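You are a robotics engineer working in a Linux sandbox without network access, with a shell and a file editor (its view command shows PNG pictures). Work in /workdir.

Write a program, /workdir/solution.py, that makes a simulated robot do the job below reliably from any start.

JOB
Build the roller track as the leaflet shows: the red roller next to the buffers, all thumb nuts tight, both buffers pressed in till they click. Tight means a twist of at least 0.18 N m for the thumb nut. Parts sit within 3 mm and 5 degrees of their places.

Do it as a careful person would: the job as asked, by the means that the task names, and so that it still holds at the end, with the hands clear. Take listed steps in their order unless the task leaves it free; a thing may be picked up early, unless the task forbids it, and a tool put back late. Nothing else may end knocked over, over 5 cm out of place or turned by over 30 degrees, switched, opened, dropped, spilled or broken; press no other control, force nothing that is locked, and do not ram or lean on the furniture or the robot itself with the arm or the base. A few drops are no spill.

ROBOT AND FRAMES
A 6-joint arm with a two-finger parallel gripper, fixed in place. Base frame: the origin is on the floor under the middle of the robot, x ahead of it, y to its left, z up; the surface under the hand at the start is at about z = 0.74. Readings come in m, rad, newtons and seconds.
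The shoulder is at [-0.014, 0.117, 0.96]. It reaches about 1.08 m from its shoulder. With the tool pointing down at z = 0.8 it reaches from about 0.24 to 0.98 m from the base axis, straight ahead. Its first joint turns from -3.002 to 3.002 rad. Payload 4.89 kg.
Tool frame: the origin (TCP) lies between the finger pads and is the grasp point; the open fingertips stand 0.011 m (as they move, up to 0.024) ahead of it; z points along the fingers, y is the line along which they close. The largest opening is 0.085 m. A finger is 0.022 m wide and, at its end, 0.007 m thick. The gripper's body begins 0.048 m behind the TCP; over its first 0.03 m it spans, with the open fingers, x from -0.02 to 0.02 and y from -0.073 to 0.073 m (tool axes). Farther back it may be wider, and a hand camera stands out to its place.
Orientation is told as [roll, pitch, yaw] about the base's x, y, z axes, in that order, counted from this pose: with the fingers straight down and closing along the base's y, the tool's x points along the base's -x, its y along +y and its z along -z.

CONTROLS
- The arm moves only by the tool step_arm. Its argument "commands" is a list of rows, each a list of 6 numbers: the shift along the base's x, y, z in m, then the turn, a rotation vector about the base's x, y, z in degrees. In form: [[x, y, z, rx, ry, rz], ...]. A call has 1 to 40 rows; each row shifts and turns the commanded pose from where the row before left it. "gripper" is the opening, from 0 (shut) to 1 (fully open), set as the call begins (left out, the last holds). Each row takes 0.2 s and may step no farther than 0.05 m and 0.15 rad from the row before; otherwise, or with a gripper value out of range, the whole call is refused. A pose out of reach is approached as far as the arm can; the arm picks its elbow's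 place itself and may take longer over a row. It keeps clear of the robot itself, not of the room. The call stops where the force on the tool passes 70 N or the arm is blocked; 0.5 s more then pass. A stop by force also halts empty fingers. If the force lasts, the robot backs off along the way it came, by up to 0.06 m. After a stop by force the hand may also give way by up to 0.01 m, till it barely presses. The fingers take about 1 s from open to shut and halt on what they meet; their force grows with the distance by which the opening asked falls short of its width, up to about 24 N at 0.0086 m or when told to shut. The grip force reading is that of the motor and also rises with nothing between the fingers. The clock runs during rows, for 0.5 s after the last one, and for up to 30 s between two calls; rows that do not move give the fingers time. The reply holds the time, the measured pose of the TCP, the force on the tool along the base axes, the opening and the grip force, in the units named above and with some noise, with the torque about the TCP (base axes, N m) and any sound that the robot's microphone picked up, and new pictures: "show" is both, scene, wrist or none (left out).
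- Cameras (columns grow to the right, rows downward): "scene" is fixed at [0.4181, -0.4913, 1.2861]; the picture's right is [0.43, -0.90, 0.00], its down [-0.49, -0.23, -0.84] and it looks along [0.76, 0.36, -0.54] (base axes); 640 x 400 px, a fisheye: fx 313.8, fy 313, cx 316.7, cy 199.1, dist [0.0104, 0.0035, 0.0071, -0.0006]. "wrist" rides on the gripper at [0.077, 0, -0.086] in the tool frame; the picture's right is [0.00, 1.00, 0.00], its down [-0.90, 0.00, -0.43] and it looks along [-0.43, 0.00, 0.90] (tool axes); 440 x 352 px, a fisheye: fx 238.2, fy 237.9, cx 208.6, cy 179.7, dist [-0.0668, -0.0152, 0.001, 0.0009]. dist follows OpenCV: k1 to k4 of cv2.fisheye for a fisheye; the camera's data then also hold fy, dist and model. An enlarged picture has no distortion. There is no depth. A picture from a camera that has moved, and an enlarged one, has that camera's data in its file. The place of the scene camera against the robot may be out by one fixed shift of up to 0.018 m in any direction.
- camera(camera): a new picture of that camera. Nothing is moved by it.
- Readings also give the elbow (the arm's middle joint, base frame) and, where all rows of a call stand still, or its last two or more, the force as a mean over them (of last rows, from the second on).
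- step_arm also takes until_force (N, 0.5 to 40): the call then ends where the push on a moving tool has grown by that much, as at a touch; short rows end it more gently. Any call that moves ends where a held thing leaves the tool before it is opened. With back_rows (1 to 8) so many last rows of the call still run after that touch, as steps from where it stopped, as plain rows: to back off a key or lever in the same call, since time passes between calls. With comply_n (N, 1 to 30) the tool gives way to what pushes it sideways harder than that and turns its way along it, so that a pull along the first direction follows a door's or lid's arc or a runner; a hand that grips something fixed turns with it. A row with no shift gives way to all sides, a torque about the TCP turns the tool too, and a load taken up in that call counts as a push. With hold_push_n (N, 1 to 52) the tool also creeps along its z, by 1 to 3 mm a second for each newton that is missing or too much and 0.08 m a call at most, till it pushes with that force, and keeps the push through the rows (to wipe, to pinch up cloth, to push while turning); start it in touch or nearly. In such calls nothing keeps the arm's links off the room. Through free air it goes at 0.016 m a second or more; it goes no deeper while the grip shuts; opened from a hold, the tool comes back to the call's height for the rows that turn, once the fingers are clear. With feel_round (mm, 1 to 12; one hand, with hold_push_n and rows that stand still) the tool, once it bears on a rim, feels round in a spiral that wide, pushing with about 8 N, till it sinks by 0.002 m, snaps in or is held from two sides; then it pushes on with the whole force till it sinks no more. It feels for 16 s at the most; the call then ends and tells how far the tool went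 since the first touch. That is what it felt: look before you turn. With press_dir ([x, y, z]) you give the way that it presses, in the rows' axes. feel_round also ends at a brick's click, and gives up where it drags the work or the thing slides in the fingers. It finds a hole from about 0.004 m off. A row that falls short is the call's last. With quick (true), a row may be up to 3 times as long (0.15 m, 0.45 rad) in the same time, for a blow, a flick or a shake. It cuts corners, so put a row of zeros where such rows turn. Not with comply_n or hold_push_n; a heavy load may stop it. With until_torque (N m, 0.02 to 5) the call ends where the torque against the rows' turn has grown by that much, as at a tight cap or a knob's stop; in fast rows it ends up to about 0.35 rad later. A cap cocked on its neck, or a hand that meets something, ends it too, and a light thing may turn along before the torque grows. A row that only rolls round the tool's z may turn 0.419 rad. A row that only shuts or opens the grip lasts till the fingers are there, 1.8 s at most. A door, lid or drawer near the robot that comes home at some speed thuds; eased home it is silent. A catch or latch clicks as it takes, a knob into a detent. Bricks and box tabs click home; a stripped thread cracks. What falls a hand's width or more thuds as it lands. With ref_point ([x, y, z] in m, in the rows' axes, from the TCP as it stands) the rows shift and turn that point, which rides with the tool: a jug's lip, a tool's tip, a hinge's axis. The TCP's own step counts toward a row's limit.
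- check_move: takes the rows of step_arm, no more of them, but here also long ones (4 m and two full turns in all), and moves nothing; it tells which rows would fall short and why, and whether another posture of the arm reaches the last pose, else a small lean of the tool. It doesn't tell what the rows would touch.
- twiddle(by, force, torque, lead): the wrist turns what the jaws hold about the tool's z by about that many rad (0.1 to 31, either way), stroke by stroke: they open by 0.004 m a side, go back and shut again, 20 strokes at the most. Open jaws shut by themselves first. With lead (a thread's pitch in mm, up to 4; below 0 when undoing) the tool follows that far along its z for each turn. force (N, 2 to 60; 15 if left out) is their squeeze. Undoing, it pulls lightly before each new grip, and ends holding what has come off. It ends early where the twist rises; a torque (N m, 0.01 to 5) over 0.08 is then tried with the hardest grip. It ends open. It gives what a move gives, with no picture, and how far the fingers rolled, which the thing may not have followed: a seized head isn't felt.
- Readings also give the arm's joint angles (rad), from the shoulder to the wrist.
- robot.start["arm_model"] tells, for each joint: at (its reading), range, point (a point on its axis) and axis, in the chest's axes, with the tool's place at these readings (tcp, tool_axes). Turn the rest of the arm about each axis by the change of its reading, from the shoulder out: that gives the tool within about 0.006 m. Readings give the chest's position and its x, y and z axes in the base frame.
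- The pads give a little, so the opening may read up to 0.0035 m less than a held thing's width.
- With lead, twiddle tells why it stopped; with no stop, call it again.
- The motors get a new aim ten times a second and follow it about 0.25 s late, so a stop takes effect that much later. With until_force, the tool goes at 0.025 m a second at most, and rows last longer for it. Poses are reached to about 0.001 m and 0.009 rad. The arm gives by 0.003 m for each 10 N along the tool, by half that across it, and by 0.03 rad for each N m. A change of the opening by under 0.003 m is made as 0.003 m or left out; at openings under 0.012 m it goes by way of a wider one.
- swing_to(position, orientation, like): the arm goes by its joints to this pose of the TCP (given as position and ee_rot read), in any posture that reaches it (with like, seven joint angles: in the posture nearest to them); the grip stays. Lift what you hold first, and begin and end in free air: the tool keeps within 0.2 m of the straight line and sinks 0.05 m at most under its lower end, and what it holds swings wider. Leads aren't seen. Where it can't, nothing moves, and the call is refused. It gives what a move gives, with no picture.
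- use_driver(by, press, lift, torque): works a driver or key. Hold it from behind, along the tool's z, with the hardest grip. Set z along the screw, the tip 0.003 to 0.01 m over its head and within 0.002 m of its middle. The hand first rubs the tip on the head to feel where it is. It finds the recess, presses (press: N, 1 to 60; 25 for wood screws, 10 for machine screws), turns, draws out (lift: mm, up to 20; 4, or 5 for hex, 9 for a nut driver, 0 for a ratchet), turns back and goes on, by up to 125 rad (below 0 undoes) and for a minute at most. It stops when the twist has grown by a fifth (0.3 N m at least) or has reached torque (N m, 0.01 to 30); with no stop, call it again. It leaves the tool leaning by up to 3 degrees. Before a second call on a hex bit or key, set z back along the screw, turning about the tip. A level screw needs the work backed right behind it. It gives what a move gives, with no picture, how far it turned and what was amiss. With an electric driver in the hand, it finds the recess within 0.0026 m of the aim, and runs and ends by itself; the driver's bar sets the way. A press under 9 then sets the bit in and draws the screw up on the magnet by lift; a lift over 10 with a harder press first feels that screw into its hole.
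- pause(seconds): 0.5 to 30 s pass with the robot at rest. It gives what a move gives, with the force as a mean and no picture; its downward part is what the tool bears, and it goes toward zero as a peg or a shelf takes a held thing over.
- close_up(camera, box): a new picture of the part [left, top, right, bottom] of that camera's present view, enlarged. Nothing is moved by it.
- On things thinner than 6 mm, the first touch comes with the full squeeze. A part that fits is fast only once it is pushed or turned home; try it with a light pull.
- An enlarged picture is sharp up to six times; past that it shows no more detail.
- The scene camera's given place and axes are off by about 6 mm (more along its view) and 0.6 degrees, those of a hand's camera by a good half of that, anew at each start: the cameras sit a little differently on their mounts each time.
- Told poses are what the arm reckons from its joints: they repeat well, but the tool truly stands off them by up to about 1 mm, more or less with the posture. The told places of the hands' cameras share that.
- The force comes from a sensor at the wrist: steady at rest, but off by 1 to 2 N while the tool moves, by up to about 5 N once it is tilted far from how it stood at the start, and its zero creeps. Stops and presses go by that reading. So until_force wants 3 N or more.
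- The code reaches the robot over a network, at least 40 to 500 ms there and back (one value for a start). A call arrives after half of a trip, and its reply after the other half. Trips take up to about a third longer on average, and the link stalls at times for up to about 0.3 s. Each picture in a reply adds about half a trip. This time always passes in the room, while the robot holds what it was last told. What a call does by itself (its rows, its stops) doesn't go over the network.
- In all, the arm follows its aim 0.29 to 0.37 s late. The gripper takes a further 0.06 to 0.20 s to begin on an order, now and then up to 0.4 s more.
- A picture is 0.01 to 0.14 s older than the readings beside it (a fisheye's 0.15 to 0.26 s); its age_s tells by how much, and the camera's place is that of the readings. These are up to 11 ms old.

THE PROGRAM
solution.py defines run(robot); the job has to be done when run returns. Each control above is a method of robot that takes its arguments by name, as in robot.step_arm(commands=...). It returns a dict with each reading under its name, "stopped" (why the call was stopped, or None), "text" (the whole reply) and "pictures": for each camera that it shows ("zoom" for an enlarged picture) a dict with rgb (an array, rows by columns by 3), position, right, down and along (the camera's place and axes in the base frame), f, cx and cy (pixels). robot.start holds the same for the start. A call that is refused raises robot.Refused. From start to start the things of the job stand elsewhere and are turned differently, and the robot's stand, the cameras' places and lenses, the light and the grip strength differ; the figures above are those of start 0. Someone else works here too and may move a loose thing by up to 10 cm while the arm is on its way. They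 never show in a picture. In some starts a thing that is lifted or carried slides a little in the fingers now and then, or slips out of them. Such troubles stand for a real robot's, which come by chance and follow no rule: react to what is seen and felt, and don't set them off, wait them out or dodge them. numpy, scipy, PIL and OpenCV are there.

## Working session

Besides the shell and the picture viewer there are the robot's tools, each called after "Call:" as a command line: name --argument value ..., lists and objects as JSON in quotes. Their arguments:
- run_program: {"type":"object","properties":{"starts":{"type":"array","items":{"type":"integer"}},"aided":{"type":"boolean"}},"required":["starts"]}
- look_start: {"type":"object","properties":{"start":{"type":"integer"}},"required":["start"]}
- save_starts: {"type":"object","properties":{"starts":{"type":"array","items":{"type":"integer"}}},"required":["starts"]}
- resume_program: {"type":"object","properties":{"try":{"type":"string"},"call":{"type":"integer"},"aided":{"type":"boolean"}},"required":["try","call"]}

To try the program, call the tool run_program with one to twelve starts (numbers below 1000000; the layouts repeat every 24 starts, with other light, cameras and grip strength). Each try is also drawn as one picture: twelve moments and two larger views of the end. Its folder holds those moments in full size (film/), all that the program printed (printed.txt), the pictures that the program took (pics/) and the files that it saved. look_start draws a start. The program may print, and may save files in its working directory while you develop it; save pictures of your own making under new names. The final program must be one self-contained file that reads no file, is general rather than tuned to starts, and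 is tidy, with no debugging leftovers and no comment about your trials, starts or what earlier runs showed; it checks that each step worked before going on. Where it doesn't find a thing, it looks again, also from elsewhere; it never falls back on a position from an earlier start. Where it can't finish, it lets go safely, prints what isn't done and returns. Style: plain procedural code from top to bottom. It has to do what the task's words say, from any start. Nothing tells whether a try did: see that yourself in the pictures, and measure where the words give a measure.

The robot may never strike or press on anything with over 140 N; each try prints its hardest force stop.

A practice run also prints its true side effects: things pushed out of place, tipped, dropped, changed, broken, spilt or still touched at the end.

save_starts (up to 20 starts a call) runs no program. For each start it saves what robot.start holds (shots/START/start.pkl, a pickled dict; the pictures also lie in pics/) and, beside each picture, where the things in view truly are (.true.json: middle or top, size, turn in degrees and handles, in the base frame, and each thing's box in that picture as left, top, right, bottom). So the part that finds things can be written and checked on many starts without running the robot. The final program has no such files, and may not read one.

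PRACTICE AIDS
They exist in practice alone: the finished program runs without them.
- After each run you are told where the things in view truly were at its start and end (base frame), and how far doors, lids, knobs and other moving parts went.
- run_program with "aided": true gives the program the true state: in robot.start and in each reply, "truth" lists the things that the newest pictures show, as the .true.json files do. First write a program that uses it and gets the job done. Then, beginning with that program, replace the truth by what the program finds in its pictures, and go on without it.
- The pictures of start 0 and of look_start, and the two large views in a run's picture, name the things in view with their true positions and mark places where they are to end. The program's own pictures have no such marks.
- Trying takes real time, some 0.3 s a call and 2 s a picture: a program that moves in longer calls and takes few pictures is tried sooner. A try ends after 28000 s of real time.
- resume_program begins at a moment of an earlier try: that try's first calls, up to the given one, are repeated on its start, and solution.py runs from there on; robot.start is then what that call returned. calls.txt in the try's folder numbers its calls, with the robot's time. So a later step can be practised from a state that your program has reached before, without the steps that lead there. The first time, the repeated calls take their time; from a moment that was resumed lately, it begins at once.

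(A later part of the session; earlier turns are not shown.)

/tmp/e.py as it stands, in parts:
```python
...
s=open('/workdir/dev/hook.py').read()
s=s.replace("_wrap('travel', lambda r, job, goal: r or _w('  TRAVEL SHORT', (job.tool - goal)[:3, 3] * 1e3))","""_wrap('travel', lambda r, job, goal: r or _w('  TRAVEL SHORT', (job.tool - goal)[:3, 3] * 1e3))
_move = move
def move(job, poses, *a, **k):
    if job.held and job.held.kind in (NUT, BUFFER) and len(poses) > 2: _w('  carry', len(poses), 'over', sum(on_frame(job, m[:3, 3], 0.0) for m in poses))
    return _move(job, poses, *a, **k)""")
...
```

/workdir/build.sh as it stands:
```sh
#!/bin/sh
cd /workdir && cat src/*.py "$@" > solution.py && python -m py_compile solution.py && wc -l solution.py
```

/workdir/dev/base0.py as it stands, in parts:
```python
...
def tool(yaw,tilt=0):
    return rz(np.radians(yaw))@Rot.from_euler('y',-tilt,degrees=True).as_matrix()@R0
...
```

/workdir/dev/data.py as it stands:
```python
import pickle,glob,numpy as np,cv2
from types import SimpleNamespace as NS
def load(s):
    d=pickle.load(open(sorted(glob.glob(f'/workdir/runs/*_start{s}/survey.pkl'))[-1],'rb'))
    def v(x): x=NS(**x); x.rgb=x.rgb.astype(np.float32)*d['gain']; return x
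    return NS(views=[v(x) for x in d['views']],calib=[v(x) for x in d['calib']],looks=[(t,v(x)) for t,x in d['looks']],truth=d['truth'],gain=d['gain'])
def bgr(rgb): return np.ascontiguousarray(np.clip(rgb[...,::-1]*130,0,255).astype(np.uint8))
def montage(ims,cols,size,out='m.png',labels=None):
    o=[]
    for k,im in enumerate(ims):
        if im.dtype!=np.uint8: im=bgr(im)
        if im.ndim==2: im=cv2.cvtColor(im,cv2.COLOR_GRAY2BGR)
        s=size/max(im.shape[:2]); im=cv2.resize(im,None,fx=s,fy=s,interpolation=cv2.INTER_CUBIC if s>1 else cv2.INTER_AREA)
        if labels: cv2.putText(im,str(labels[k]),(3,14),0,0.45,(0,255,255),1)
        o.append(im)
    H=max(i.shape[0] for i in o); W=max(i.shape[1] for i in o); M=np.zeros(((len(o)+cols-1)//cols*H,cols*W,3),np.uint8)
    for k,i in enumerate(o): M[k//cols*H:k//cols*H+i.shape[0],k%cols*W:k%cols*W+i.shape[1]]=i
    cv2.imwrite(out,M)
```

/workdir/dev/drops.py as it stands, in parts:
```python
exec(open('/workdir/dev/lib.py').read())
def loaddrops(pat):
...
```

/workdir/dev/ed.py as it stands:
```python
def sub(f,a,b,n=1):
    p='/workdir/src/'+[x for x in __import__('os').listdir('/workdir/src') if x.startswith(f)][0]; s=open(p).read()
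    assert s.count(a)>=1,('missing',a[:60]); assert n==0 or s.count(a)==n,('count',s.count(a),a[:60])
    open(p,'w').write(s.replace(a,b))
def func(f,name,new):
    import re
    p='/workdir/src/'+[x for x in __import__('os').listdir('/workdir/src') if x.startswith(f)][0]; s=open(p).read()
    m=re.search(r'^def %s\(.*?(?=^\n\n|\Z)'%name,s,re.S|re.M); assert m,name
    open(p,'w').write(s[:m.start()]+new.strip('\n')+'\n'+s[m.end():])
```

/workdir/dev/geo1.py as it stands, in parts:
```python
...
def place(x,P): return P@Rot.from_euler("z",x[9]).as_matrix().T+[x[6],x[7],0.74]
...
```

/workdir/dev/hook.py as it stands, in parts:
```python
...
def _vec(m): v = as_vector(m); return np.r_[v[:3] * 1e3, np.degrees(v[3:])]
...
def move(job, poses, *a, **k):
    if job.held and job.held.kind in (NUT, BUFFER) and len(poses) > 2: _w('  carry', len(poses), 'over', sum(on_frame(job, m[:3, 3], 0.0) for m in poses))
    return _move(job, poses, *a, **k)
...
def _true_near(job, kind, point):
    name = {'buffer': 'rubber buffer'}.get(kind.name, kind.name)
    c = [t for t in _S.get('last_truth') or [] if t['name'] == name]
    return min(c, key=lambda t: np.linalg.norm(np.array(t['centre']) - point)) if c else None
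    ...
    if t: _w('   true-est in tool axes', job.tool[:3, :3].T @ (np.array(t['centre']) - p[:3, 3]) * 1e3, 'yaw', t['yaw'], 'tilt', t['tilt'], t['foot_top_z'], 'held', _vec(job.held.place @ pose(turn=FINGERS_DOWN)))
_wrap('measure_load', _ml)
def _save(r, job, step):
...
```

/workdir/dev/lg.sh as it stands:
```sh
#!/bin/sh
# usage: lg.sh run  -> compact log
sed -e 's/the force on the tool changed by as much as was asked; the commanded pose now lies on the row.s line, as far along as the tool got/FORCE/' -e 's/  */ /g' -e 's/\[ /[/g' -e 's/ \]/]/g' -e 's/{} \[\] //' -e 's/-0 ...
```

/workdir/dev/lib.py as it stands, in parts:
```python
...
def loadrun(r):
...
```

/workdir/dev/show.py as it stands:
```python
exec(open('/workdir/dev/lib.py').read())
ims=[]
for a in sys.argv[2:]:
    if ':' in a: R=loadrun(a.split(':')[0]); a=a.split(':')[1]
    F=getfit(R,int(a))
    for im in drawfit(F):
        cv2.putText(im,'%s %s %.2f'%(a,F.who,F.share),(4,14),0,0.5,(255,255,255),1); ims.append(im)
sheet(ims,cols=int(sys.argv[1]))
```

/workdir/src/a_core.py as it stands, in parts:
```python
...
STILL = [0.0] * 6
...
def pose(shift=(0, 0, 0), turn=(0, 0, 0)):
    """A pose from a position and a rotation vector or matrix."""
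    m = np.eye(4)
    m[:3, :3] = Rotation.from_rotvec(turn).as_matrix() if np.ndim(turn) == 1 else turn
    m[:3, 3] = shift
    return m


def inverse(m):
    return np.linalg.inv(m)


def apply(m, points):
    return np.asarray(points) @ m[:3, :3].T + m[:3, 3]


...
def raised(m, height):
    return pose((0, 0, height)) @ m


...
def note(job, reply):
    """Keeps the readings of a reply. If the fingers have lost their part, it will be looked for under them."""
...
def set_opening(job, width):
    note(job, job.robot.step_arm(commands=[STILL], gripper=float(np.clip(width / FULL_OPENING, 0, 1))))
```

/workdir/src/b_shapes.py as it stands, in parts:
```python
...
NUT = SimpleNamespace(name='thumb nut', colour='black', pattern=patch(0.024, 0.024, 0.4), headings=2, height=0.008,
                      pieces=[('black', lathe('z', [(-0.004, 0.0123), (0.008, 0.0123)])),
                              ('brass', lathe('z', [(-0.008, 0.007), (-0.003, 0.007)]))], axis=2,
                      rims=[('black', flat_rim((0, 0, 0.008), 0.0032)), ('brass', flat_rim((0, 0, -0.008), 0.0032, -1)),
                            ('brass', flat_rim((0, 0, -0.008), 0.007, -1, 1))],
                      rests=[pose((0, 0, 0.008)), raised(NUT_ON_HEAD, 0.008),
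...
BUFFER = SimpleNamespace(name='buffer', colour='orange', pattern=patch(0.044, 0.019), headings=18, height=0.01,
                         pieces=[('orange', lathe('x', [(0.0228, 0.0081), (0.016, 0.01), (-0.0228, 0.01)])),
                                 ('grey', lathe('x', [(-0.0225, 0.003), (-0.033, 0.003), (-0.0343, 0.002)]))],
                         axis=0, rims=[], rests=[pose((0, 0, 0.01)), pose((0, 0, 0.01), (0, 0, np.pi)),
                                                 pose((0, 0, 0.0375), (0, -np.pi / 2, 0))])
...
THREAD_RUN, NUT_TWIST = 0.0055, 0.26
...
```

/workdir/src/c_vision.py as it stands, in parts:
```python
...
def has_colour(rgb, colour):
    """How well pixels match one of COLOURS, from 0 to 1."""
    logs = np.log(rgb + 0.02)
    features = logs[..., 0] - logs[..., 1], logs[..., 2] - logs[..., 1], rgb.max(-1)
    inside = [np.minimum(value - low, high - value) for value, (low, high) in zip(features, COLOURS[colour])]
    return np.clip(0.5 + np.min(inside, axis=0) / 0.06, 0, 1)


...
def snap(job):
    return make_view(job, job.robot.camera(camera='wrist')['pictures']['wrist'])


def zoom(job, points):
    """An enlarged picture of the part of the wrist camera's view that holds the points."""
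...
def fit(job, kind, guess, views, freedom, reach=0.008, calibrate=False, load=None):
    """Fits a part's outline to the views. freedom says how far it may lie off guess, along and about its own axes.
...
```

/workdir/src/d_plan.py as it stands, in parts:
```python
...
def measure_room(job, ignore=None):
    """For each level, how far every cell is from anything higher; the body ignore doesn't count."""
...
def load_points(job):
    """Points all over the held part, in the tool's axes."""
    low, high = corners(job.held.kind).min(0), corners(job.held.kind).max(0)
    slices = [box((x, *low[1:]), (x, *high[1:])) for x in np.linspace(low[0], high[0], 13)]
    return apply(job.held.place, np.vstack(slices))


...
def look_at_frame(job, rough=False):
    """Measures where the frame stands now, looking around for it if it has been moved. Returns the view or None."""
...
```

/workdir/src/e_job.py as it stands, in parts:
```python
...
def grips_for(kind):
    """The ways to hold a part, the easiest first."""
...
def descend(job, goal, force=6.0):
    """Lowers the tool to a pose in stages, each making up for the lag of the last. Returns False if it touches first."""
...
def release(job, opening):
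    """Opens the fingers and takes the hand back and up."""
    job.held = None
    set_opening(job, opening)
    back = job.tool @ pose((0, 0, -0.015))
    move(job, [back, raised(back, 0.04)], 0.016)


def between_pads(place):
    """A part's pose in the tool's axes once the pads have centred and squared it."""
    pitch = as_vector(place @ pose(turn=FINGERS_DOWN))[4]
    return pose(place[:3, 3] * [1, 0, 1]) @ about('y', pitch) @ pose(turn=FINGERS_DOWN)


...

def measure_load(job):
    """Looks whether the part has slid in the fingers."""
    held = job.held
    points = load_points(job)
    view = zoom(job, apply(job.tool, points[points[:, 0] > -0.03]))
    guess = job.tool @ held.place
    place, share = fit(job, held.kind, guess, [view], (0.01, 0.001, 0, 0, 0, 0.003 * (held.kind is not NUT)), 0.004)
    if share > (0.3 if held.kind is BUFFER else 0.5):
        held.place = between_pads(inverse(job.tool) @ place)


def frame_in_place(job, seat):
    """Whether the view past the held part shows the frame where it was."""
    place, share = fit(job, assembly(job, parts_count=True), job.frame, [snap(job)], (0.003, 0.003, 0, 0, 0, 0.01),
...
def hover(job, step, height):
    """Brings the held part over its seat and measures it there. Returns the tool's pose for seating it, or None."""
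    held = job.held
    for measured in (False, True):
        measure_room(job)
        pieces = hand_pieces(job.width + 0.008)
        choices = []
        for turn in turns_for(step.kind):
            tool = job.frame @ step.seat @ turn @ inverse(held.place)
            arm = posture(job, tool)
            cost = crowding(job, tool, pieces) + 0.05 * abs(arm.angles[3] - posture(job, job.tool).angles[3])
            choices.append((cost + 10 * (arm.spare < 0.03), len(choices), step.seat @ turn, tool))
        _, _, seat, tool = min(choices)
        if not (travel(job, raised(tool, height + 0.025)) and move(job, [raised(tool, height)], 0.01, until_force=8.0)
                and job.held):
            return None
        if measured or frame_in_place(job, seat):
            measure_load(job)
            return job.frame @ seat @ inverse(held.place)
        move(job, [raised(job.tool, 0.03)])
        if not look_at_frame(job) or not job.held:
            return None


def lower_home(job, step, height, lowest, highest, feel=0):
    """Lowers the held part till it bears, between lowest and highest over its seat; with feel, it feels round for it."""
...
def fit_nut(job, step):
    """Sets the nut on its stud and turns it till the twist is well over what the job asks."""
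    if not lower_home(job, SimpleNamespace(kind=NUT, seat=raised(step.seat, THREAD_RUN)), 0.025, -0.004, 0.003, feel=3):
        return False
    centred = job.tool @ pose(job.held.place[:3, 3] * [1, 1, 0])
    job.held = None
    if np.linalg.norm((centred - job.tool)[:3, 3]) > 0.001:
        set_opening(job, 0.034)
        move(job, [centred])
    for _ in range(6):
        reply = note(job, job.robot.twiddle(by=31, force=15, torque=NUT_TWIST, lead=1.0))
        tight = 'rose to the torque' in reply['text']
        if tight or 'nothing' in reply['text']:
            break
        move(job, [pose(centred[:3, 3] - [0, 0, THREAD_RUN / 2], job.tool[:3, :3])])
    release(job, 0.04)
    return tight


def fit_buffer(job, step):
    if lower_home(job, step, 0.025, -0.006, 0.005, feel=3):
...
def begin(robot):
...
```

```bash
cd /workdir && cat > dev/exp6.py <<'EOF'

def _exp(robot):
    job = begin(robot)
    def tell(what):
        r = robot.camera(camera='wrist')
        t = _true_near(job, BUFFER, job.tool[:3, 3])
        loc = apply(inverse(job.tool), t['centre']) * 1e3
        print(what, 'w', job.width, t['centre'], t['yaw'], t['tilt'], 'local', loc.round(1), {k: v for k, v in t.items() if k not in ('centre', 'yaw', 'tilt', 'name', 'box')})
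        z = robot.close_up(camera='wrist', box=[100, 110, 320, 330])['pictures']['zoom']['rgb']
        cv2.imwrite('e_%s.png' % what, z[..., ::-1])
    print(job.tool.round(3))
    tell('a')
    set_opening(job, 0); tell('b')
_run = _exp
EOF
./build.sh dev/hook.py dev/exp6.py
```

```text
1331 solution.py
```

Call:
resume_program --try "030_start56" --call 615 --aided true

```text
start 56: the program ran to its end; ended at 1922 s after 6 calls; force stops 0; side effects: none; picture: runs/031_start56/film.png
truly, at the start (base frame, m): track frame middle [0.549, -0.292, 0.775], turned -85.0 degrees; steel roller middle [0.711, 0.235, 0.766], turned -90.0 degrees; steel roller middle [0.666, -0.039, 0.755], turned -83.0 degrees; steel roller middle [0.698, -0.518, 0.766], turned -90.0 degrees; steel roller middle [0.699, -0.578, 0.766], turned -90.0 degrees; steel roller middle [0.699, -0.638, 0.766], turned -90.0 degrees; red roller middle [0.711, 0.175, 0.766], turned -90.0 degrees; guide rail middle [0.788, -0.208, 0.748], turned -64.0 degrees; guide rail middle [0.9, -0.289, 0.748], turned -90.0 degrees; thumb nut middle [0.871, -0.021, 0.748], turned -90.0 degrees; thumb nut middle [0.835, 0.088, 0.748], turned -170.0 degrees; thumb nut middle [0.63, 0.316, 0.748], turned 167.0 degrees; rubber buffer middle [0.98, -0.452, 0.75], turned -97.0 degrees; rubber buffer middle [0.943, -0.534, 0.75], turned 43.0 degrees; roller cradle middle [0.699, -0.578, 0.755], turned -90.0 degrees
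truly, at the end (base frame, m): track frame middle [0.549, -0.292, 0.775], turned -85.0 degrees; steel roller middle [0.542, -0.218, 0.776], turned -85.0 degrees; steel roller middle [0.539, -0.168, 0.776], turned -85.0 degrees; steel roller middle [0.547, -0.268, 0.776], turned -85.0 degrees; steel roller middle [0.551, -0.317, 0.776], turned -85.0 degrees; steel roller middle [0.555, -0.367, 0.776], turned -85.0 degrees; red roller middle [0.56, -0.417, 0.776], turned -85.0 degrees; guide rail middle [0.469, -0.298, 0.792], turned 95.0 degrees; guide rail middle [0.629, -0.286, 0.792], turned 95.0 degrees; thumb nut middle [0.476, -0.399, 0.808], turned 110.0 degrees; thumb nut middle [0.638, -0.385, 0.808], turned 113.0 degrees; thumb nut middle [0.46, -0.199, 0.808], turned 88.0 degrees; rubber buffer middle [1.045, -0.519, 0.75], turned 122.0 degrees; rubber buffer middle [0.943, -0.534, 0.75], turned 43.0 degrees; buffer block middle [0.851, -0.54, 0.747], turned -90.0 degrees; roller cradle middle [0.699, -0.578, 0.755], turned -90.0 degrees
truly, parts that move: paper lid turns from 0 (shut) to 100 (open) degrees: -0 at the start, -0 to -0 on the way, -0 at the end
[[-0.72  0.14  0.68  0.97]
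 [ 0.1   0.99 -0.09 -0.45]
 [-0.68  0.01 -0.73  0.76]
 [ 0.    0.    0.    1.  ]]
a w 0.0723 [0.943, -0.534, 0.75] 43.0 90 local [ 22.2 -87.6  -3. ] {'size': [0.02, 0.02, 0.057], 'foot_top_z': [0.74, 0.76]}
b w 0.0 [0.943, -0.534, 0.75] 43.0 90 local [ 23.9 -87.9  -1.7] {'size': [0.02, 0.02, 0.057], 'foot_top_z': [0.74, 0.76]}
```

```bash
cd /workdir && ls runs/031_start56 runs/031_start56/pics; ls runs/030_start56/pics | grep -n "" | sed -n '1,3p'; python - <<'EOF'
import cv2,glob,numpy as np
a=cv2.imread('runs/031_start56/e_a.png')
fs=sorted(glob.glob('runs/030_start56/pics/*.png'))
print(len(fs),fs[-3:])
EOF
python dev/show.py 2 030_start56:87; python - <<'EOF'
import cv2,numpy as np
a=cv2.imread('/workdir/runs/031_start56/e_a.png'); b=cv2.imread('/tmp/o.png')
h=420
f=lambda i: cv2.resize(i,(int(i.shape[1]*h/i.shape[0]),h))
cv2.imwrite('/tmp/o.png',np.hstack([f(b)[:,:430],f(a)]))
EOF
```

```text
runs/031_start56:
calls.txt
dev.pkl
e_a.png
e_b.png
film
film.png
log.txt
pics
printed.txt
solution.py

runs/031_start56/pics:
678_wrist.json
678_wrist.png
679_wrist.json
679_wrist.png
680_zoom.json
680_zoom.png
682_wrist.json
682_wrist.png
683_zoom.json
683_zoom.png
1:000_scene.json
2:000_scene.png
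3:000_wrist.json
368 ['runs/030_start56/pics/994_wrist.png', 'runs/030_start56/pics/996_wrist.png', 'runs/030_start56/pics/998_wrist.png']
```

View /tmp/o.png

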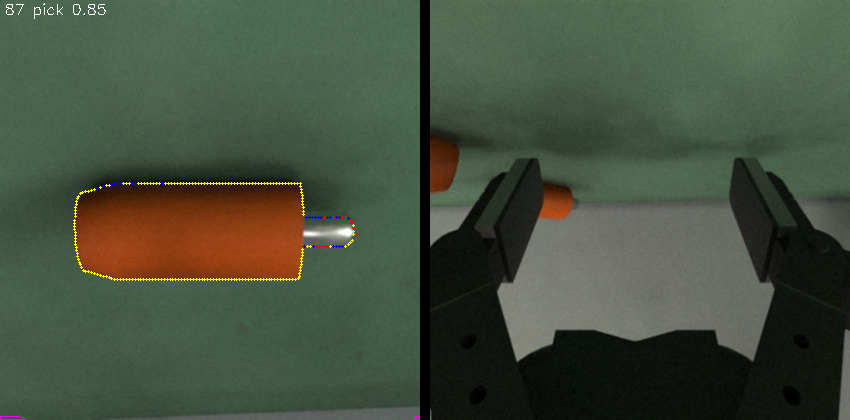

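```bash
cd /workdir && sed -n '492,503p' runs/030_start47/calls.txt | cut -c1-100; dev/lg.sh 030_start47 200 "" | grep "STEP" | head -10; cat > dev/exp7.py <<'EOF'

import zlib
def _restore(job, src, n):
    st = pickle.loads(zlib.decompress(open('/workdir/runs/%s/state%d.pkl' % (src, n), 'rb').read()))
    for step, d in zip(job.steps, st.pop('done')): step.done = d
    vars(job).update(st); job.heights = np.round(job.heights.astype(float), 4)
    job.views = [SimpleNamespace(**{**v, 'rgb': v['rgb'].astype(np.float32)}) for v in pickle.load(open('/workdir/runs/%s/views1.pkl' % src, 'rb'))]
    job.lens = snap(job); measure_room(job); job.misses = []
def _exp(robot):
    job = begin(robot); _restore(job, '030_start47', 8)
    hold = grips_for(NUT)[0]
    job.held = SimpleNamespace(kind=NUT, place=inverse(hold.tool), width=job.width, hold=hold)
    step = next(s for s in job.steps if not s.done)
    step = SimpleNamespace(kind=NUT, seat=raised(step.seat, THREAD_RUN))
    def tell(what, tool):
        snap(job); t = _true_near(job, NUT, job.tool[:3, 3])
        print(what, 'off', (tool[:3, :3].T @ (job.tool - tool)[:3, 3] * 1e3).round(1), 'nut-seat', ((t['centre'] - (job.frame @ step.seat)[:3, 3]) * 1e3).round(1), t['tilt'], 'in hand', (apply(inverse(job.tool), t['centre']) * 1e3).round(1), job.width)
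    hover(job, step, 0.025)
    print('held', _vec(job.held.place))
    snap(job); t = _true_near(job, NUT, job.tool[:3, 3])
    job.held.place[:3, 3] = apply(inverse(job.tool), t['centre']) * [1, 0, 1]
    tool0 = pose((job.frame @ step.seat)[:3, 3] - job.tool[:3, :3] @ job.held.place[:3, 3], job.tool[:3, :3])
    for dx, dy in ((0, 0), (1, 0), (2, 0), (-3.3, 0), (3.3, 0), (0, 2.5), (4.5, 0), (0, 0)):
        tool = tool0 @ pose((dx / 1e3, dy / 1e3, 0))
        move(job, [raised(tool, 0.02)])
        descend(job, raised(tool, -0.007))
        tell('touch %s %s' % (dx, dy), tool0)
        t0 = _S['clock']
        r = note(job, robot.step_arm(commands=[STILL] * 3, hold_push_n=8, feel_round=3, press_dir=[0, 0, -1]))
        print('    ', r['stopped'], {k: v for k, v in r.items() if k not in _KN}, r['contact_force'], round(r['clock'] - t0, 1))
        tell('   felt', tool0)
        move(job, [raised(job.tool, 0.02)], 0.012)
        if not job.held: break
_run = _exp
EOF
./build.sh dev/hook.py dev/exp7.py
```

```text
492 1229.9 s step_arm
493 1231.8 s step_arm
494 1234.2 s step_arm
495 1242.2 s step_arm
496 1244.7 s step_arm
497 1244.9 s camera
498 1245.2 s close_up
499 1247.6 s step_arm
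500 1249.2 s step_arm
501 1250.7 s step_arm
502 1252.3 s step_arm
503 1255.2 s twiddle
 161.3 c69 STEP steel roller True
 227.8 c101 STEP steel roller True
 295.4 c133 STEP steel roller True
 443.3 c203 STEP steel roller True
 588.6 c270 STEP steel roller True
 656.9 c302 STEP red roller True
 773.3 c351 STEP guide rail True
 836.0 c383 STEP guide rail True
1072.8 c420 STEP thumb nut True
1500.9 c542 STEP thumb nut True
1351 solution.py
```

```bash
cd /workdir && sed -i "s/'030_start47', 8/'030_start47', 9/" dev/exp7.py && ./build.sh dev/hook.py dev/exp7.py
```

```text
1351 solution.py
```

Call:
resume_program --try "030_start47" --call 494 --aided true

```text
start 47: the program ran to its end; ended at 1380 s after 65 calls; force stops 0; side effects: track nut3 is still touched; picture: runs/032_start47/film.png
truly, at the start (base frame, m): track frame middle [0.593, -0.289, 0.775], turned -95.0 degrees; steel roller middle [0.64, 0.243, 0.766], turned -80.0 degrees; steel roller middle [0.681, 0.06, 0.758], turned 168.0 degrees; steel roller middle [0.621, -0.517, 0.766], turned -92.0 degrees; steel roller middle [0.619, -0.577, 0.766], turned -92.0 degrees; steel roller middle [0.626, -0.711, 0.755], turned -112.0 degrees; red roller middle [0.65, 0.183, 0.766], turned -80.0 degrees; guide rail middle [0.749, -0.232, 0.748], turned -99.0 degrees; guide rail middle [0.833, -0.258, 0.748], turned -93.0 degrees; thumb nut middle [0.818, 0.054, 0.748], turned -39.0 degrees; thumb nut middle [0.813, 0.194, 0.748], turned -58.0 degrees; thumb nut middle [0.907, 0.249, 0.748], turned 87.0 degrees; thumb nut middle [0.787, 0.246, 0.748], turned -162.0 degrees; rubber buffer middle [0.858, -0.505, 0.75], turned -26.0 degrees; rubber buffer middle [0.878, -0.623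, 0.75], turned 117.0 degrees; roller cradle middle [0.65, 0.183, 0.755], turned -80.0 degrees
truly, at the end (base frame, m): track frame middle [0.589, -0.286, 0.775], turned -96.0 degrees; steel roller middle [0.598, -0.212, 0.776], turned -96.0 degrees; steel roller middle [0.604, -0.162, 0.776], turned 84.0 degrees; steel roller middle [0.593, -0.261, 0.776], turned -96.0 degrees; steel roller middle [0.586, -0.311, 0.776], turned 84.0 degrees; steel roller middle [0.582, -0.361, 0.776], turned 84.0 degrees; red roller middle [0.577, -0.411, 0.776], turned -96.0 degrees; guide rail middle [0.509, -0.278, 0.792], turned 84.0 degrees; guide rail middle [0.669, -0.296, 0.792], turned -96.0 degrees; thumb nut middle [0.519, -0.178, 0.808], turned -106.0 degrees; thumb nut middle [0.813, 0.194, 0.748], turned -58.0 degrees; thumb nut middle [0.907, 0.249, 0.748], turned 87.0 degrees; thumb nut middle [0.509, -0.386, 0.828], turned 87.0 degrees; rubber buffer middle [0.858, -0.505, 0.75], turned -26.0 degrees; roller cradle middle [0.619, -0.577, 0.755], turned -92.0 degrees; buffer block middle [0.801, -0.54, 0.747], turned -90.0 degrees
0.8] nut-seat [ 3.4 -3.2  0.5] 0 in hand [ 0.4  0.  16.4] 0.0248
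     stopped in row 3: it sank and bears again, or is held from two sides; the commanded pose is now the measured one {'the tool went since the first touch': [0.0033, -0.0051, -0.006], 'stopped in row 3': 'it sank and bears again, or is held from two sides; the commanded pose is now the measured one'} [-0.1, -0.4, 0.9] 10.1
   felt off [-9.6 -0.2  5.2] nut-seat [ 6.4 -8.2 -5.5] 0 in hand [ 0.5 -0.1 16.4] 0.0248
touch 3.3 0 off [ 3.7 -0.  -4.6] nut-seat [-1.6  2.8  4.5] 0 in hand [ 0.8  0.6 16.2] 0.0248
     stopped in row 3: it sank and bears again, or is held from two sides; the commanded pose is now the measured one {'the tool went since the first touch': [-0.0027, 0.0015, -0.004], 'stopped in row 3': 'it sank and bears again, or is held from two sides; the commanded pose is now the measured one'} [-0.9, -0.6, 1.0] 8.4
   felt off [ 6.7 -1.2 -0.6] nut-seat [-4.6  3.8  0.5] 0 in hand [ 0.5  0.3 16.2] 0.0248
touch 0 2.5 off [-0.1  2.9 -0.6] nut-seat [2.4 1.8 0.5] 0 in hand [ 1.3  0.2 16.2] 0.0248
     stopped in row 3: it sank and bears again, or is held from two sides; the commanded pose is now the measured one {'the tool went since the first touch': [0.0064, -0.002, -0.0059], 'stopped in row 3': 'it sank and bears again, or is held from two sides; the commanded pose is now the measured one'} [-0.2, -0.5, 0.9] 9.8
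   felt off [-5.8  6.7  5.4] nut-seat [ 9.4 -0.2 -5.5] 0 in hand [ 0.9  0.5 16.2] 0.0248
touch 4.5 0 off [ 5.  -0.3 -4.6] nut-seat [-2.6  2.8  4.5] 0 in hand [ 0.3  0.2 16.2] 0.0248
     stopped in row 3: it sank and bears again, or is held from two sides; the commanded pose is now the measured one {'the tool went since the first touch': [-0.0032, 0.0014, -0.0041], 'stopped in row 3': 'it sank and bears again, or is held from two sides; the commanded pose is now the measured one'} [-0.5, -1.4, 1.7] 9.5
   felt off [ 8.2 -1.6 -0.4] nut-seat [-5.6  4.8  0.5] 0 in hand [ 0.6  0.5 16. ] 0.0248
touch 0 0 off [ 0.1  1.1 -0.5] nut-seat [1.4 0.8 0.5] 0 in hand [ 0.9  0.4 16.1] 0.0248
     stopped in row 3: it sank and bears again, or is held from two sides; the commanded pose is now the measured one {'the tool went since the first touch': [0.0038, -0.004, -0.0058], 'stopped in row 3': 'it sank and bears again, or is held from two sides; the commanded pose is now the measured one'} [0.2, -0.5, 1.6] 9.0
   felt off [-5.6  1.2  5.4] nut-seat [ 5.4 -3.2 -5.5] 1 in hand [ 1.1  1.  16.2] 0.0248
```

```bash
cd /workdir && sed -e "s/; the commanded pose is now the measured one//g" -e "s/, 'stopped in row 3.*}/}/" -e "s/it sank and bears again, or is held from two sides/SANK|HELD/" runs/032_start47/printed.txt | cut -c1-200 | head -16; grep -i "heard" runs/032_start47/log.txt | cut -c1-200; grep "frame_in_place" runs/032_start47/log.txt | cut -c1-200; grep -h "look_at_frame" runs/030_start47/log.txt | sed -n '8,14p'| cut -c1-200
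```

```text
held [ -3.04   0.    19.48   0.   180.     0.  ]
touch 0 0 off [ 0.   0.2 -4.6] nut-seat [ 0.4 -0.2  4.5] 0 in hand [ 1.1  0.  16.2] 0.0248
     stopped in row 3: SANK|HELD {'the tool went since the first touch': [-0.0019, 0.0013, -0.0039]} [-0.7, -1.6, 0.8] 8.4
   felt off [ 2.1 -0.5 -0.5] nut-seat [-1.6  0.8  0.5] 0 in hand [ 1.  -0.1 16.1] 0.0248
touch 1 0 off [ 1.1  0.2 -4.7] nut-seat [0.4 0.8 4.5] 0 in hand [ 0.6  0.7 16.3] 0.0248
     stopped in row 3: SANK|HELD {'the tool went since the first touch': [-0.0026, 0.0011, -0.004]} [-1.0, -1.0, 2.1] 7.7
   felt off [ 3.7 -0.7 -0.7] nut-seat [-2.6  1.8  0.5] 0 in hand [ 0.7  0.1 16.3] 0.0248
touch 2 0 off [ 2.6  0.4 -4.6] nut-seat [-0.6  1.8  4.5] 0 in hand [ 0.6  0.3 16.2] 0.0248
     stopped in row 3: SANK|HELD {'the tool went since the first touch': [-0.0027, 0.0015, -0.004]} [0.5, -0.7, 0.6] 7.4
   felt off [ 4.9 -1.1 -0.7] nut-seat [-3.6  2.8  0.5] 0 in hand [ 0.9  0.4 16.3] 0.0248
touch -3.3 0 off [-3.6  0.5 -0.8] nut-seat [ 3.4 -3.2  0.5] 0 in hand [ 0.4  0.  16.4] 0.0248
     stopped in row 3: SANK|HELD {'the tool went since the first touch': [0.0033, -0.0051, -0.006]} [-0.1, -0.4, 0.9] 10.1
   felt off [-9.6 -0.2  5.2] nut-seat [ 6.4 -8.2 -5.5] 0 in hand [ 0.5 -0.1 16.4] 0.0248
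touch 3.3 0 off [ 3.7 -0.  -4.6] nut-seat [-1.6  2.8  4.5] 0 in hand [ 0.8  0.6 16.2] 0.0248
     stopped in row 3: SANK|HELD {'the tool went since the first touch': [-0.0027, 0.0015, -0.004]} [-0.9, -0.6, 1.0] 8.4
   felt off [ 6.7 -1.2 -0.6] nut-seat [-4.6  3.8  0.5] 0 in hand [ 0.5  0.3 16.2] 0.0248
1245.7 c5   fit 0 frame_in_place assembly share 0.87 moved [-0.4   0.98  0.   -0.    0.   -0.15] at [ 594.41 -289.41  740.  ]
 755.1 c343   fit 47 look_at_frame assembly share 0.65 moved [-0.26 -0.01  0.    0.    0.   -0.07] at [ 593.18 -289.45  740.  ]
 817.2 c375   fit 52 look_at_frame assembly share 0.48 moved [ 0.93  0.42  0.    0.   -0.    0.05] at [ 593.53 -290.4   740.  ]
 817.2 c375   fit 53 look_at_frame assembly share 0.48 moved [-1.45 -6.6   0.    0.   -0.    1.35] at [ 593.59 -290.37  740.  ]
1053.2 c412   fit 58 look_at_frame assembly share 0.56 moved [-0.63 -0.2   0.    0.   -0.   -0.  ] at [ 593.38 -289.76  740.  ]
1053.2 c412   fit 59 look_at_frame assembly share 0.57 moved [-1.02 10.86  0.    0.   -0.   -0.65] at [ 593.4  -289.74  740.  ]
1481.1 c534   fit 74 look_at_frame assembly share 0.55 moved [-0.4   0.41 -0.    0.   -0.   -0.14] at [ 593.85 -289.37  740.  ]
1481.1 c534   fit 75 look_at_frame assembly share 0.56 moved [-1.28  8.72 -0.    0.   -0.   -0.76] at [ 593.79 -289.34  740.  ]
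```

```bash
cd /workdir && python - <<'EOF'
s=open('dev/exp7.py').read()
i=s.index("    for dx, dy in"); j=s.index("_run = _exp")
s=s[:i]+'''    print('frame', _vec(job.frame), 'seat', (job.frame @ step.seat)[:3, 3] * 1e3, job.tool[:3, :3].round(2))
    for dx, dy in [(x, 0) for x in (-3, -2, -1, 0, 1, 2, 3)] + [(0, y) for y in (-3, -2, -1, 1, 2, 3)]:
        tool = raised(pose((dx / 1e3, dy / 1e3, 0)) @ tool0, 0)
        move(job, [raised(tool, 0.016)])
        descend(job, raised(tool, -0.007))
        print(dx, dy, ((job.tool - tool0)[:3, 3] * 1e3).round(1))
        move(job, [raised(job.tool, 0.012)], 0.012)
        if not job.held: break
    tell('end', tool0)
    move(job, [raised(job.tool, 0.04)]); f0 = job.frame; look_at_frame(job); print('frame', _vec(job.frame))
'''+s[j:]
open('dev/exp8.py','w').write(s)
EOF
./build.sh dev/hook.py dev/exp8.py
```

```text
1350 solution.py
```

Call:
resume_program --try "030_start47" --call 494 --aided true

```text
start 47: the program ran to its end; ended at 1341 s after 63 calls; force stops 0; side effects: track nut3 is still touched; picture: runs/033_start47/film.png
truly, at the start (base frame, m): track frame middle [0.593, -0.289, 0.775], turned -95.0 degrees; steel roller middle [0.64, 0.243, 0.766], turned -80.0 degrees; steel roller middle [0.681, 0.06, 0.758], turned 168.0 degrees; steel roller middle [0.621, -0.517, 0.766], turned -92.0 degrees; steel roller middle [0.619, -0.577, 0.766], turned -92.0 degrees; steel roller middle [0.626, -0.711, 0.755], turned -112.0 degrees; red roller middle [0.65, 0.183, 0.766], turned -80.0 degrees; guide rail middle [0.749, -0.232, 0.748], turned -99.0 degrees; guide rail middle [0.833, -0.258, 0.748], turned -93.0 degrees; thumb nut middle [0.818, 0.054, 0.748], turned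 -39.0 degrees; thumb nut middle [0.813, 0.194, 0.748], turned -58.0 degrees; thumb nut middle [0.907, 0.249, 0.748], turned 87.0 degrees; thumb nut middle [0.787, 0.246, 0.748], turned -162.0 degrees; rubber buffer middle [0.858, -0.505, 0.75], turned -26.0 degrees; rubber buffer middle [0.878, -0.623, 0.75], turned 117.0 degrees; roller cradle middle [0.65, 0.183, 0.755], turned -80.0 degrees
truly, at the end (base frame, m): track frame middle [0.592, -0.289, 0.775], turned -95.0 degrees; steel roller middle [0.599, -0.214, 0.776], turned -95.0 degrees; steel roller middle [0.604, -0.165, 0.776], turned 85.0 degrees; steel roller middle [0.595, -0.264, 0.776], turned -95.0 degrees; steel roller middle [0.589, -0.314, 0.776], turned 85.0 degrees; steel roller middle [0.587, -0.363, 0.776], turned 85.0 degrees; red roller middle [0.583, -0.414, 0.776], turned -95.0 degrees; guide rail middle [0.512, -0.282, 0.792], turned 85.0 degrees; guide rail middle [0.673, -0.296, 0.792], turned -95.0 degrees; thumb nut middle [0.52, -0.183, 0.808], turned -105.0 degrees; thumb nut middle [0.813, 0.194, 0.748], turned -58.0 degrees; thumb nut middle [0.907, 0.249, 0.748], turned 87.0 degrees; thumb nut middle [0.611, -0.292, 0.95], turned 132.0 degrees; rubber buffer middle [0.878, -0.623, 0.75], turned 117.0 degrees; roller cradle middle [0.619, -0.577, 0.755], turned -92.0 degrees; buffer block middle [0.801, -0.54, 0.747], turned -90.0 degrees
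held [  -1.72    0.     19.48   -0.   -180.     -0.  ]
frame [ 593.4  -289.74  740.     -0.     -0.    -94.65] seat [ 504.57 -382.85  813.5 ] [[-0.65  0.76 -0.  ]
 [ 0.76  0.65  0.01]
 [ 0.    0.   -1.  ]]
-3 0 [-3.2 -0.2  4.2]
-2 0 [-1.3  0.5 -0. ]
-1 0 [-1.4  0.2  2.7]
0 0 [-0.  -0.3  4.3]
1 0 [ 1.1 -0.1  4.1]
2 0 [ 2.4 -0.5  4.3]
3 0 [2.7 0.4 4.1]
0 -3 [ 0.4 -3.4  4.2]
0 -2 [ 0.2 -2.3  4.1]
0 -1 [ 0.2 -1.1  4.3]
0 1 [-0.8  1.1  2.9]
0 2 [-0.   2.3  4.1]
0 3 [-0.1  3.3  4.1]
end off [  2.8   2.  -15.9] nut-seat [ 0.4  3.8 16.5] 0 in hand [ 0.7  0.9 17.3] 0.0248
frame [ 592.92 -289.2   740.     -0.     -0.    -94.89]
```

```bash
cd /workdir && cat > /tmp/e.py <<'EOF'
exec(open('/workdir/dev/ed.py').read())
func('e','measure_load','''
def measure_load(job):
    """Looks whether the part has slid in the fingers. Returns how far."""
    held = job.held
    points = load_points(job)
    view = zoom(job, apply(job.tool, points[points[:, 0] > -0.03]))
    before = held.place
    freedom = (0.01, 0.001, 0, 0, 0, 0.003 * (held.kind is not NUT))
    place, share = fit(job, held.kind, job.tool @ before, [view], freedom, 0.004)
    if share > (0.3 if held.kind is BUFFER else 0.5):
        held.place = between_pads(inverse(job.tool) @ place)
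    return abs(held.place[0, 3] - before[0, 3])
''')
sub('e','''    """Brings the held part over its seat and measures it there. Returns the tool's pose for seating it, or None."""
''','''    """Brings the held part over its seat and measures it there. Returns the tool's pose for seating it, or None.

    A nut that has slid has to be taken anew: one view doesn't tell its place well enough to find the thread.
    """
''')
sub('e','''            measure_load(job)
            return job.frame @ seat @ inverse(held.place)
''','''            slid = measure_load(job) > 0.0012
            return None if slid and step.kind is NUT else job.frame @ seat @ inverse(held.place)
''')
sub('e','''    if not lower_home(job, SimpleNamespace(kind=NUT, seat=raised(step.seat, THREAD_RUN)), 0.025, -0.004, 0.003, feel=3):
''','''    on_thread = SimpleNamespace(kind=NUT, seat=raised(step.seat, THREAD_RUN))
    if not lower_home(job, on_thread, 0.025, -0.002, 0.0016, feel=3):
''')
sub('e','''    release(job, 0.04)
    return tight
''','''    release(job, 0.04)
    if not tight:
        job.leads[NUT.name].insert(0, centred[:3, 3])
    return tight
''')
EOF
python /tmp/e.py; dev/lg.sh 030_start55 170 "" | grep -n "left the" | tail -2; dev/lg.sh 030_start55 170 "" | tail -60 | grep -v "survey None" | cut -c1-150 | head -34; cat dev/lib.py | head -50
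```

```text
210: 721.1 c362 reply stopped in row 6: the held thing left the tool; the commanded pose is now the measured one [0.8442, -0.1681, 0.8166] [-0.1, 0.2, -0.3] 0.0
252: 869.4 c434 reply INJECTED: the held thing left the tool [0.6292, 0.1392, 0.8905] [0.2, 0.9, -0.8] 0.0
1334.4 c510 fit 73 look_at_frame assembly share 0.79 moved [-0.26 0 0 0 0 -0.08] at [594.4 -245.12 740.]
1336.6 c511 shut 0.0
1345.5 c515 descend free off [-0.33 0.23 -0.2] [0.11 0.23 -0.16]
1348.3 c516 pushed [0.5785, -0.3728, 0.8399] [-1.0, 0.8, 4.1]
1352.4 c518 press_home True
1352.4 c518 check_seat True
1352.4 c518 STEP thumb nut True
1357.9 c520 search thumb nut 1 0.77@0.833,0.270 0.48@0.800,0.330
1362.6 c524 fit 74 identify thumb nut share 0.97 up 0 at [831.99 268.83 748.]
1362.6 c524 grasp cost 0.00 crowd 0.00 open 40 final True tilt 0 r 0.817 spare 0.108 [0. 0 19.48 0 0. 0.]
1369.3 c527 fit 75 pick thumb nut share 0.97 moved [0.39 0.13 0 0. 0 -0.] at [832.17 269.19 748.]
1376.6 c530 descend free off [-0.17 0.11 0.22] [-0.11 0 0.08]
1378.1 c531 shut 0.0257
1380.5 c532 pick thumb nut True 0.0257
1380.5 c532 carry 12 over 1
1387.1 c535 fit 76 frame_in_place assembly share 0.79 moved [-0.02 -0.58 0 0. 0 -0.16] at [593.9 -245.41 740.]
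1387.1 c536 fit 77 measure_load thumb nut share 0.97 moved [0.04 0.31 0 0 0. -0.] at [609.54 -117.09 838.5]
1387.1 c536 true-est in tool axes [0.57 -0.58 -0.5] yaw -56.0 tilt 1 [0.83, 0.847] held [-0.09 0 19.7 0 0. 0.]
1391.2 c538 reply stopped in row 5: FORCE [0.6106, -0.1173, 0.8337] [0.3, 0.8, 0.6] 0.0257
1391.2 c538 descend TOUCH off [0.42 0.12 7.5] [0.23 0 0.15]
1391.2 c538 lower_home True
1458.2 c539 reply {'fingers rolled': 18.85, 'strokes': 7} [] [0.6102, -0.1179, 0.8323] [0.2, 0.8, -0.3] 0.0382
1523.7 c541 reply {'fingers rolled': 15.708, 'strokes': 6} [] [0.6106, -0.1177, 0.829] [-0.1, 1.1, 0.3] 0.0382
1561.0 c543 reply the twist at the wrist rose to the torque asked for {'fingers rolled': 3.491, 'strokes': 4} [] [0.6097, -0.1175, 0.8303] [0.0, 0.7, 
1568.8 c547 fit 78 look_at_frame assembly share 0.83 moved [0.02 -0.03 0 0. 0 0.01] at [594.38 -245.16 740.]
1570.7 c548 shut 0.0
1579.3 c552 descend free off [-0.44 -0.35 0.1] [0.11 -0.23 -0.1]
1582.1 c553 pushed [0.6102, -0.118, 0.84] [-1.0, 0.4, 5.3]
1586.2 c555 press_home True
1586.2 c555 check_seat True
1586.2 c555 STEP thumb nut True
1591.5 c557 search thumb nut 1 0.59@0.800,0.420 0.48@0.805,0.330 0.47@0.800,0.455 0.44@0.823,0.478 0.43@0.782,0.480 0.32@0.810,0.595
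1595.2 c561 fit 79 identify thumb nut NONE [800. 455. 748.]
1604.3 c563 search thumb nut 1 0.62@0.797,0.338 0.50@0.800,0.453
import sys,glob; sys.path.insert(0,'/workdir/dev')
from data import *
exec(''.join(open(f).read() for f in sorted(glob.glob('/workdir/src/*.py'))))
np.set_printoptions(precision=2,suppress=True,linewidth=220)
def loadjob(s):
    D=load(s)
    for v in D.views+D.calib+[v for t,v in D.looks]: v.opening=0.085; v.rgb=cv2.GaussianBlur(v.rgb,(0,0),0.6)
    job=NS(mount=np.eye(4),table=0.74,shoulder=np.array([0.06,0,0.96]),lens=D.views[0],gain=D.gain,bench=np.ones(MAP_SHAPE,bool))
    return job,D
def draw(job,kind,place,view,reach=0.0015,scale=2):
    im=cv2.resize(bgr(view.rgb),None,fx=scale,fy=scale,interpolation=cv2.INTER_CUBIC); clear=clear_pixels(job,view)
    for c in cv2.findContours(cv2.resize((clear<0.5).astype(np.uint8),None,fx=scale,fy=scale),cv2.RETR_LIST,cv2.CHAIN_APPROX_NONE)[0]: cv2.polylines(im,[c],True,(255,0,255))
    rows=measure_edges(job,kind,place,view,clear,reach)
    if len(rows):
      for r,u in zip(rows,project(job,view,apply(place,rows[:,:3]))):
        cv2.circle(im,tuple(np.rint((u+.5)*scale-.5).astype(int).tolist()),1,(255,0,0) if np.isnan(r[6]) else (0,255,255) if abs(r[6])<0.0005+.5*r[7] else (0,0,255),-1)
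    return im
def vec(m): v=as_vector(m); return np.r_[v[:3]*1e3,np.degrees(v[3:])]
import pickle,os
from PIL import Image
def rundir(r):
    g=glob.glob('/workdir/runs/%s*'%r); return g[0]
def loadrun(r):
    d=rundir(r); R=NS(**pickle.load(open(d+'/dev.pkl','rb'))); R.dir=d; R.cache={}
    files=sorted([f for f in glob.glob(d+'/pics/*.png') if not os.path.basename(f).startswith('000')],key=lambda f:int(os.path.basename(f).split('_')[0]))
    lines=[l.split() for l in open(d+'/calls.txt')]
    calls=[int(l[0]) for l in lines if l[3] in('camera','close_up')]
    off=R.__dict__.get('ncalls') and len(lines)-R.ncalls or (193 if '020_' in d else 0)
    calls=[c-off for c in calls if c>off]
    R.files=dict(zip(calls,files[-len(calls):]))
    return R
def getview(R,n):
    if n not in R.cache:
        f=R.files[n]
        raw=np.asarray(Image.open(f).convert('RGB'))
        R.cache[n]=NS(**R.views[n],raw=raw,rgb=cv2.GaussianBlur(raw.astype(np.float32),(0,0),0.6)*R.gain)
    return R.cache[n]
KINDS={k.name:k for k in (STEEL_ROLLER,RED_ROLLER,RAIL,NUT,BUFFER,FRAME)}
def getfit(R,i):
    F=NS(**R.fits[i]); F.kind=KINDS[F.kind] if isinstance(F.kind,str) else NS(pieces=F.kind,rims=[])
    F.job=NS(mount=F.mount,table=F.table,shoulder=np.array([-0.014,0.117,0.96]),gain=R.gain,bench=R.bench); F.views=[getview(R,n) for n in F.views]
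    return F
def drawfit(F,place=None,reach=0.001,size=420):
    ims=[]
    for view in F.views:
        scale=size/view.rgb.shape[0]
        im=cv2.resize(bgr(view.rgb),None,fx=scale,fy=scale,interpolation=cv2.INTER_CUBIC); clear=clear_pixels(F.job,view,F.load)
        for c in cv2.findContours(cv2.resize((clear<0.5).astype(np.uint8),None,fx=scale,fy=scale),cv2.RETR_LIST,cv2.CHAIN_APPROX_NONE)[0]: cv2.polylines(im,[c],True,(255,0,255))
        p=F.place if place is None else place
        rows=measure_edges(F.job,F.kind,p,view,clear,reach)
```

```bash
cd /workdir; grep -n "slid\|on_thread" src/e_job.py; dev/lg.sh 030_start55 170 "" | grep -A8 "c434 reply" | cut -c1-150; dev/lg.sh 030_start55 170 "" | tail -26 | cut -c1-150 | head -26
```

```text
181:    """Looks whether the part has slid in the fingers. Returns how far."""
203:    A nut that has slid has to be taken anew: one view doesn't tell its place well enough to find the thread.
220:            slid = measure_load(job) > 0.0012
221:            return None if slid and step.kind is NUT else job.frame @ seat @ inverse(held.place)
261:    on_thread = SimpleNamespace(kind=NUT, seat=raised(step.seat, THREAD_RUN))
262:    if not lower_home(job, on_thread, 0.025, -0.002, 0.0016, feel=3):
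 869.4 c434 reply INJECTED: the held thing left the tool [0.6292, 0.1392, 0.8905] [0.2, 0.9, -0.8] 0.0
 869.4 c434 TRAVEL SHORT [156.08 342.72 8.4]
 869.4 c434 lower_home False
 871.4 c436 search thumb nut 1 0.31@0.647,0.218
 873.6 c438 search thumb nut 1 0.41@0.780,0.338
 876.4 c442 fit 63 identify thumb nut NONE [780. 337.5 748.]
 884.1 c444 search thumb nut 1 0.78@0.828,0.140 0.74@0.810,0.013 0.38@0.965,-0.055 0.37@0.922,-0.015 0.32@0.928,0.005
 888.0 c448 fit 64 identify thumb nut share 0.97 up 0 at [809.13 13.62 748.]
 888.0 c448 grasp cost 0.00 crowd 0.00 open 40 final True tilt 0 r 0.749 spare 0.177 [0. 0 19.48 0 0. 0.]
1608.3 c567 fit 80 identify thumb nut NONE [797.5 337.5 748.]
1622.4 c569 search thumb nut 1 0.83@0.797,0.545 0.76@0.797,0.420 0.54@0.807,0.590
1627.4 c571 search thumb nut 1 0.84@0.797,0.548 0.58@0.797,0.420 0.58@0.807,0.590
1630.3 c575 fit 81 identify thumb nut NONE [797.5 547.5 748.]
1644.3 c577 search thumb nut 1 
1674.6 c598 search leaflet 11 0.90@0.997,-0.082
1674.6 c598 survey None
1674.6 c598 search thumb nut 11 0.59@0.797,0.330 0.40@0.807,0.590 0.32@0.797,0.455 0.32@0.795,0.420 0.31@1.048,0.005
1690.0 c600 search thumb nut 1 0.51@0.797,0.338 0.50@0.800,0.453 0.38@0.825,0.358
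1693.9 c604 fit 82 identify thumb nut NONE [797.5 337.5 748.]
1703.9 c606 search thumb nut 1 0.83@0.797,0.420 0.63@0.797,0.455 0.51@0.807,0.590 0.33@0.797,0.550
1708.0 c610 fit 83 identify thumb nut NONE [807.5 590. 748.]
1721.4 c612 search thumb nut 1 0.58@0.800,0.420 0.48@0.800,0.455 0.45@0.782,0.480 0.45@0.825,0.480 0.36@0.802,0.330
1725.1 c616 fit 84 identify thumb nut NONE [800. 455. 748.]
1734.1 c618 search thumb nut 1 0.86@0.800,0.420 0.85@0.800,0.458 0.49@0.807,0.590
1737.6 c622 fit 85 identify thumb nut NONE [800. 420. 748.]
1780.0 c647 search leaflet 13 0.90@0.997,-0.082
1780.0 c647 survey None
1780.0 c647 search thumb nut 13 0.48@0.797,0.458 0.44@1.043,0.023 0.43@0.797,0.335 0.33@0.807,0.590
1795.1 c649 search thumb nut 1 0.62@0.797,0.420 0.49@0.797,0.455 0.35@0.835,0.483 0.32@0.810,0.593
1798.8 c653 fit 86 identify thumb nut NONE [797.5 455. 748.]
1807.9 c655 search thumb nut 1 0.49@0.800,0.330 0.42@0.825,0.355 0.41@0.782,0.353
1811.7 c659 fit 87 identify thumb nut NONE [800. 330. 748.]
1821.5 c661 search thumb nut 1 0.81@0.797,0.420 0.60@0.797,0.455 0.51@0.807,0.590 0.39@0.797,0.553
1825.6 c665 fit 88 identify thumb nut NONE [807.5 590. 748.]
1825.6 c665 STEP thumb nut False
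```

```bash
cd /workdir && cat > /tmp/n.py <<'EOF'
exec(open('/workdir/dev/lib.py').read())
R=loadrun('030_start55')
f=R.files[436]; j=json.load(open(f.replace('.png','.json'))); print(f,list(j)[:12])
im=cv2.imread(f); z=cv2.resize(im,None,fx=2,fy=2,interpolation=cv2.INTER_CUBIC)
rgb=cv2.GaussianBlur(im[...,::-1].astype(np.float32),(0,0),0.6)*R.gain
m=cv2.resize((has_colour(rgb,'black')*255).astype(np.uint8),None,fx=2,fy=2)
cv2.imwrite('/tmp/o.png',np.hstack([z[60:480,200:700],cv2.cvtColor(m,cv2.COLOR_GRAY2BGR)[60:480,200:700]]))
EOF
sed -i '1a import json' /tmp/n.py; python /tmp/n.py
```

```text
/workdir/runs/030_start55/pics/484_wrist.png ['position', 'right', 'down', 'along', 'f', 'cx', 'cy', 'fy', 'dist', 'model', 'age_s']
```

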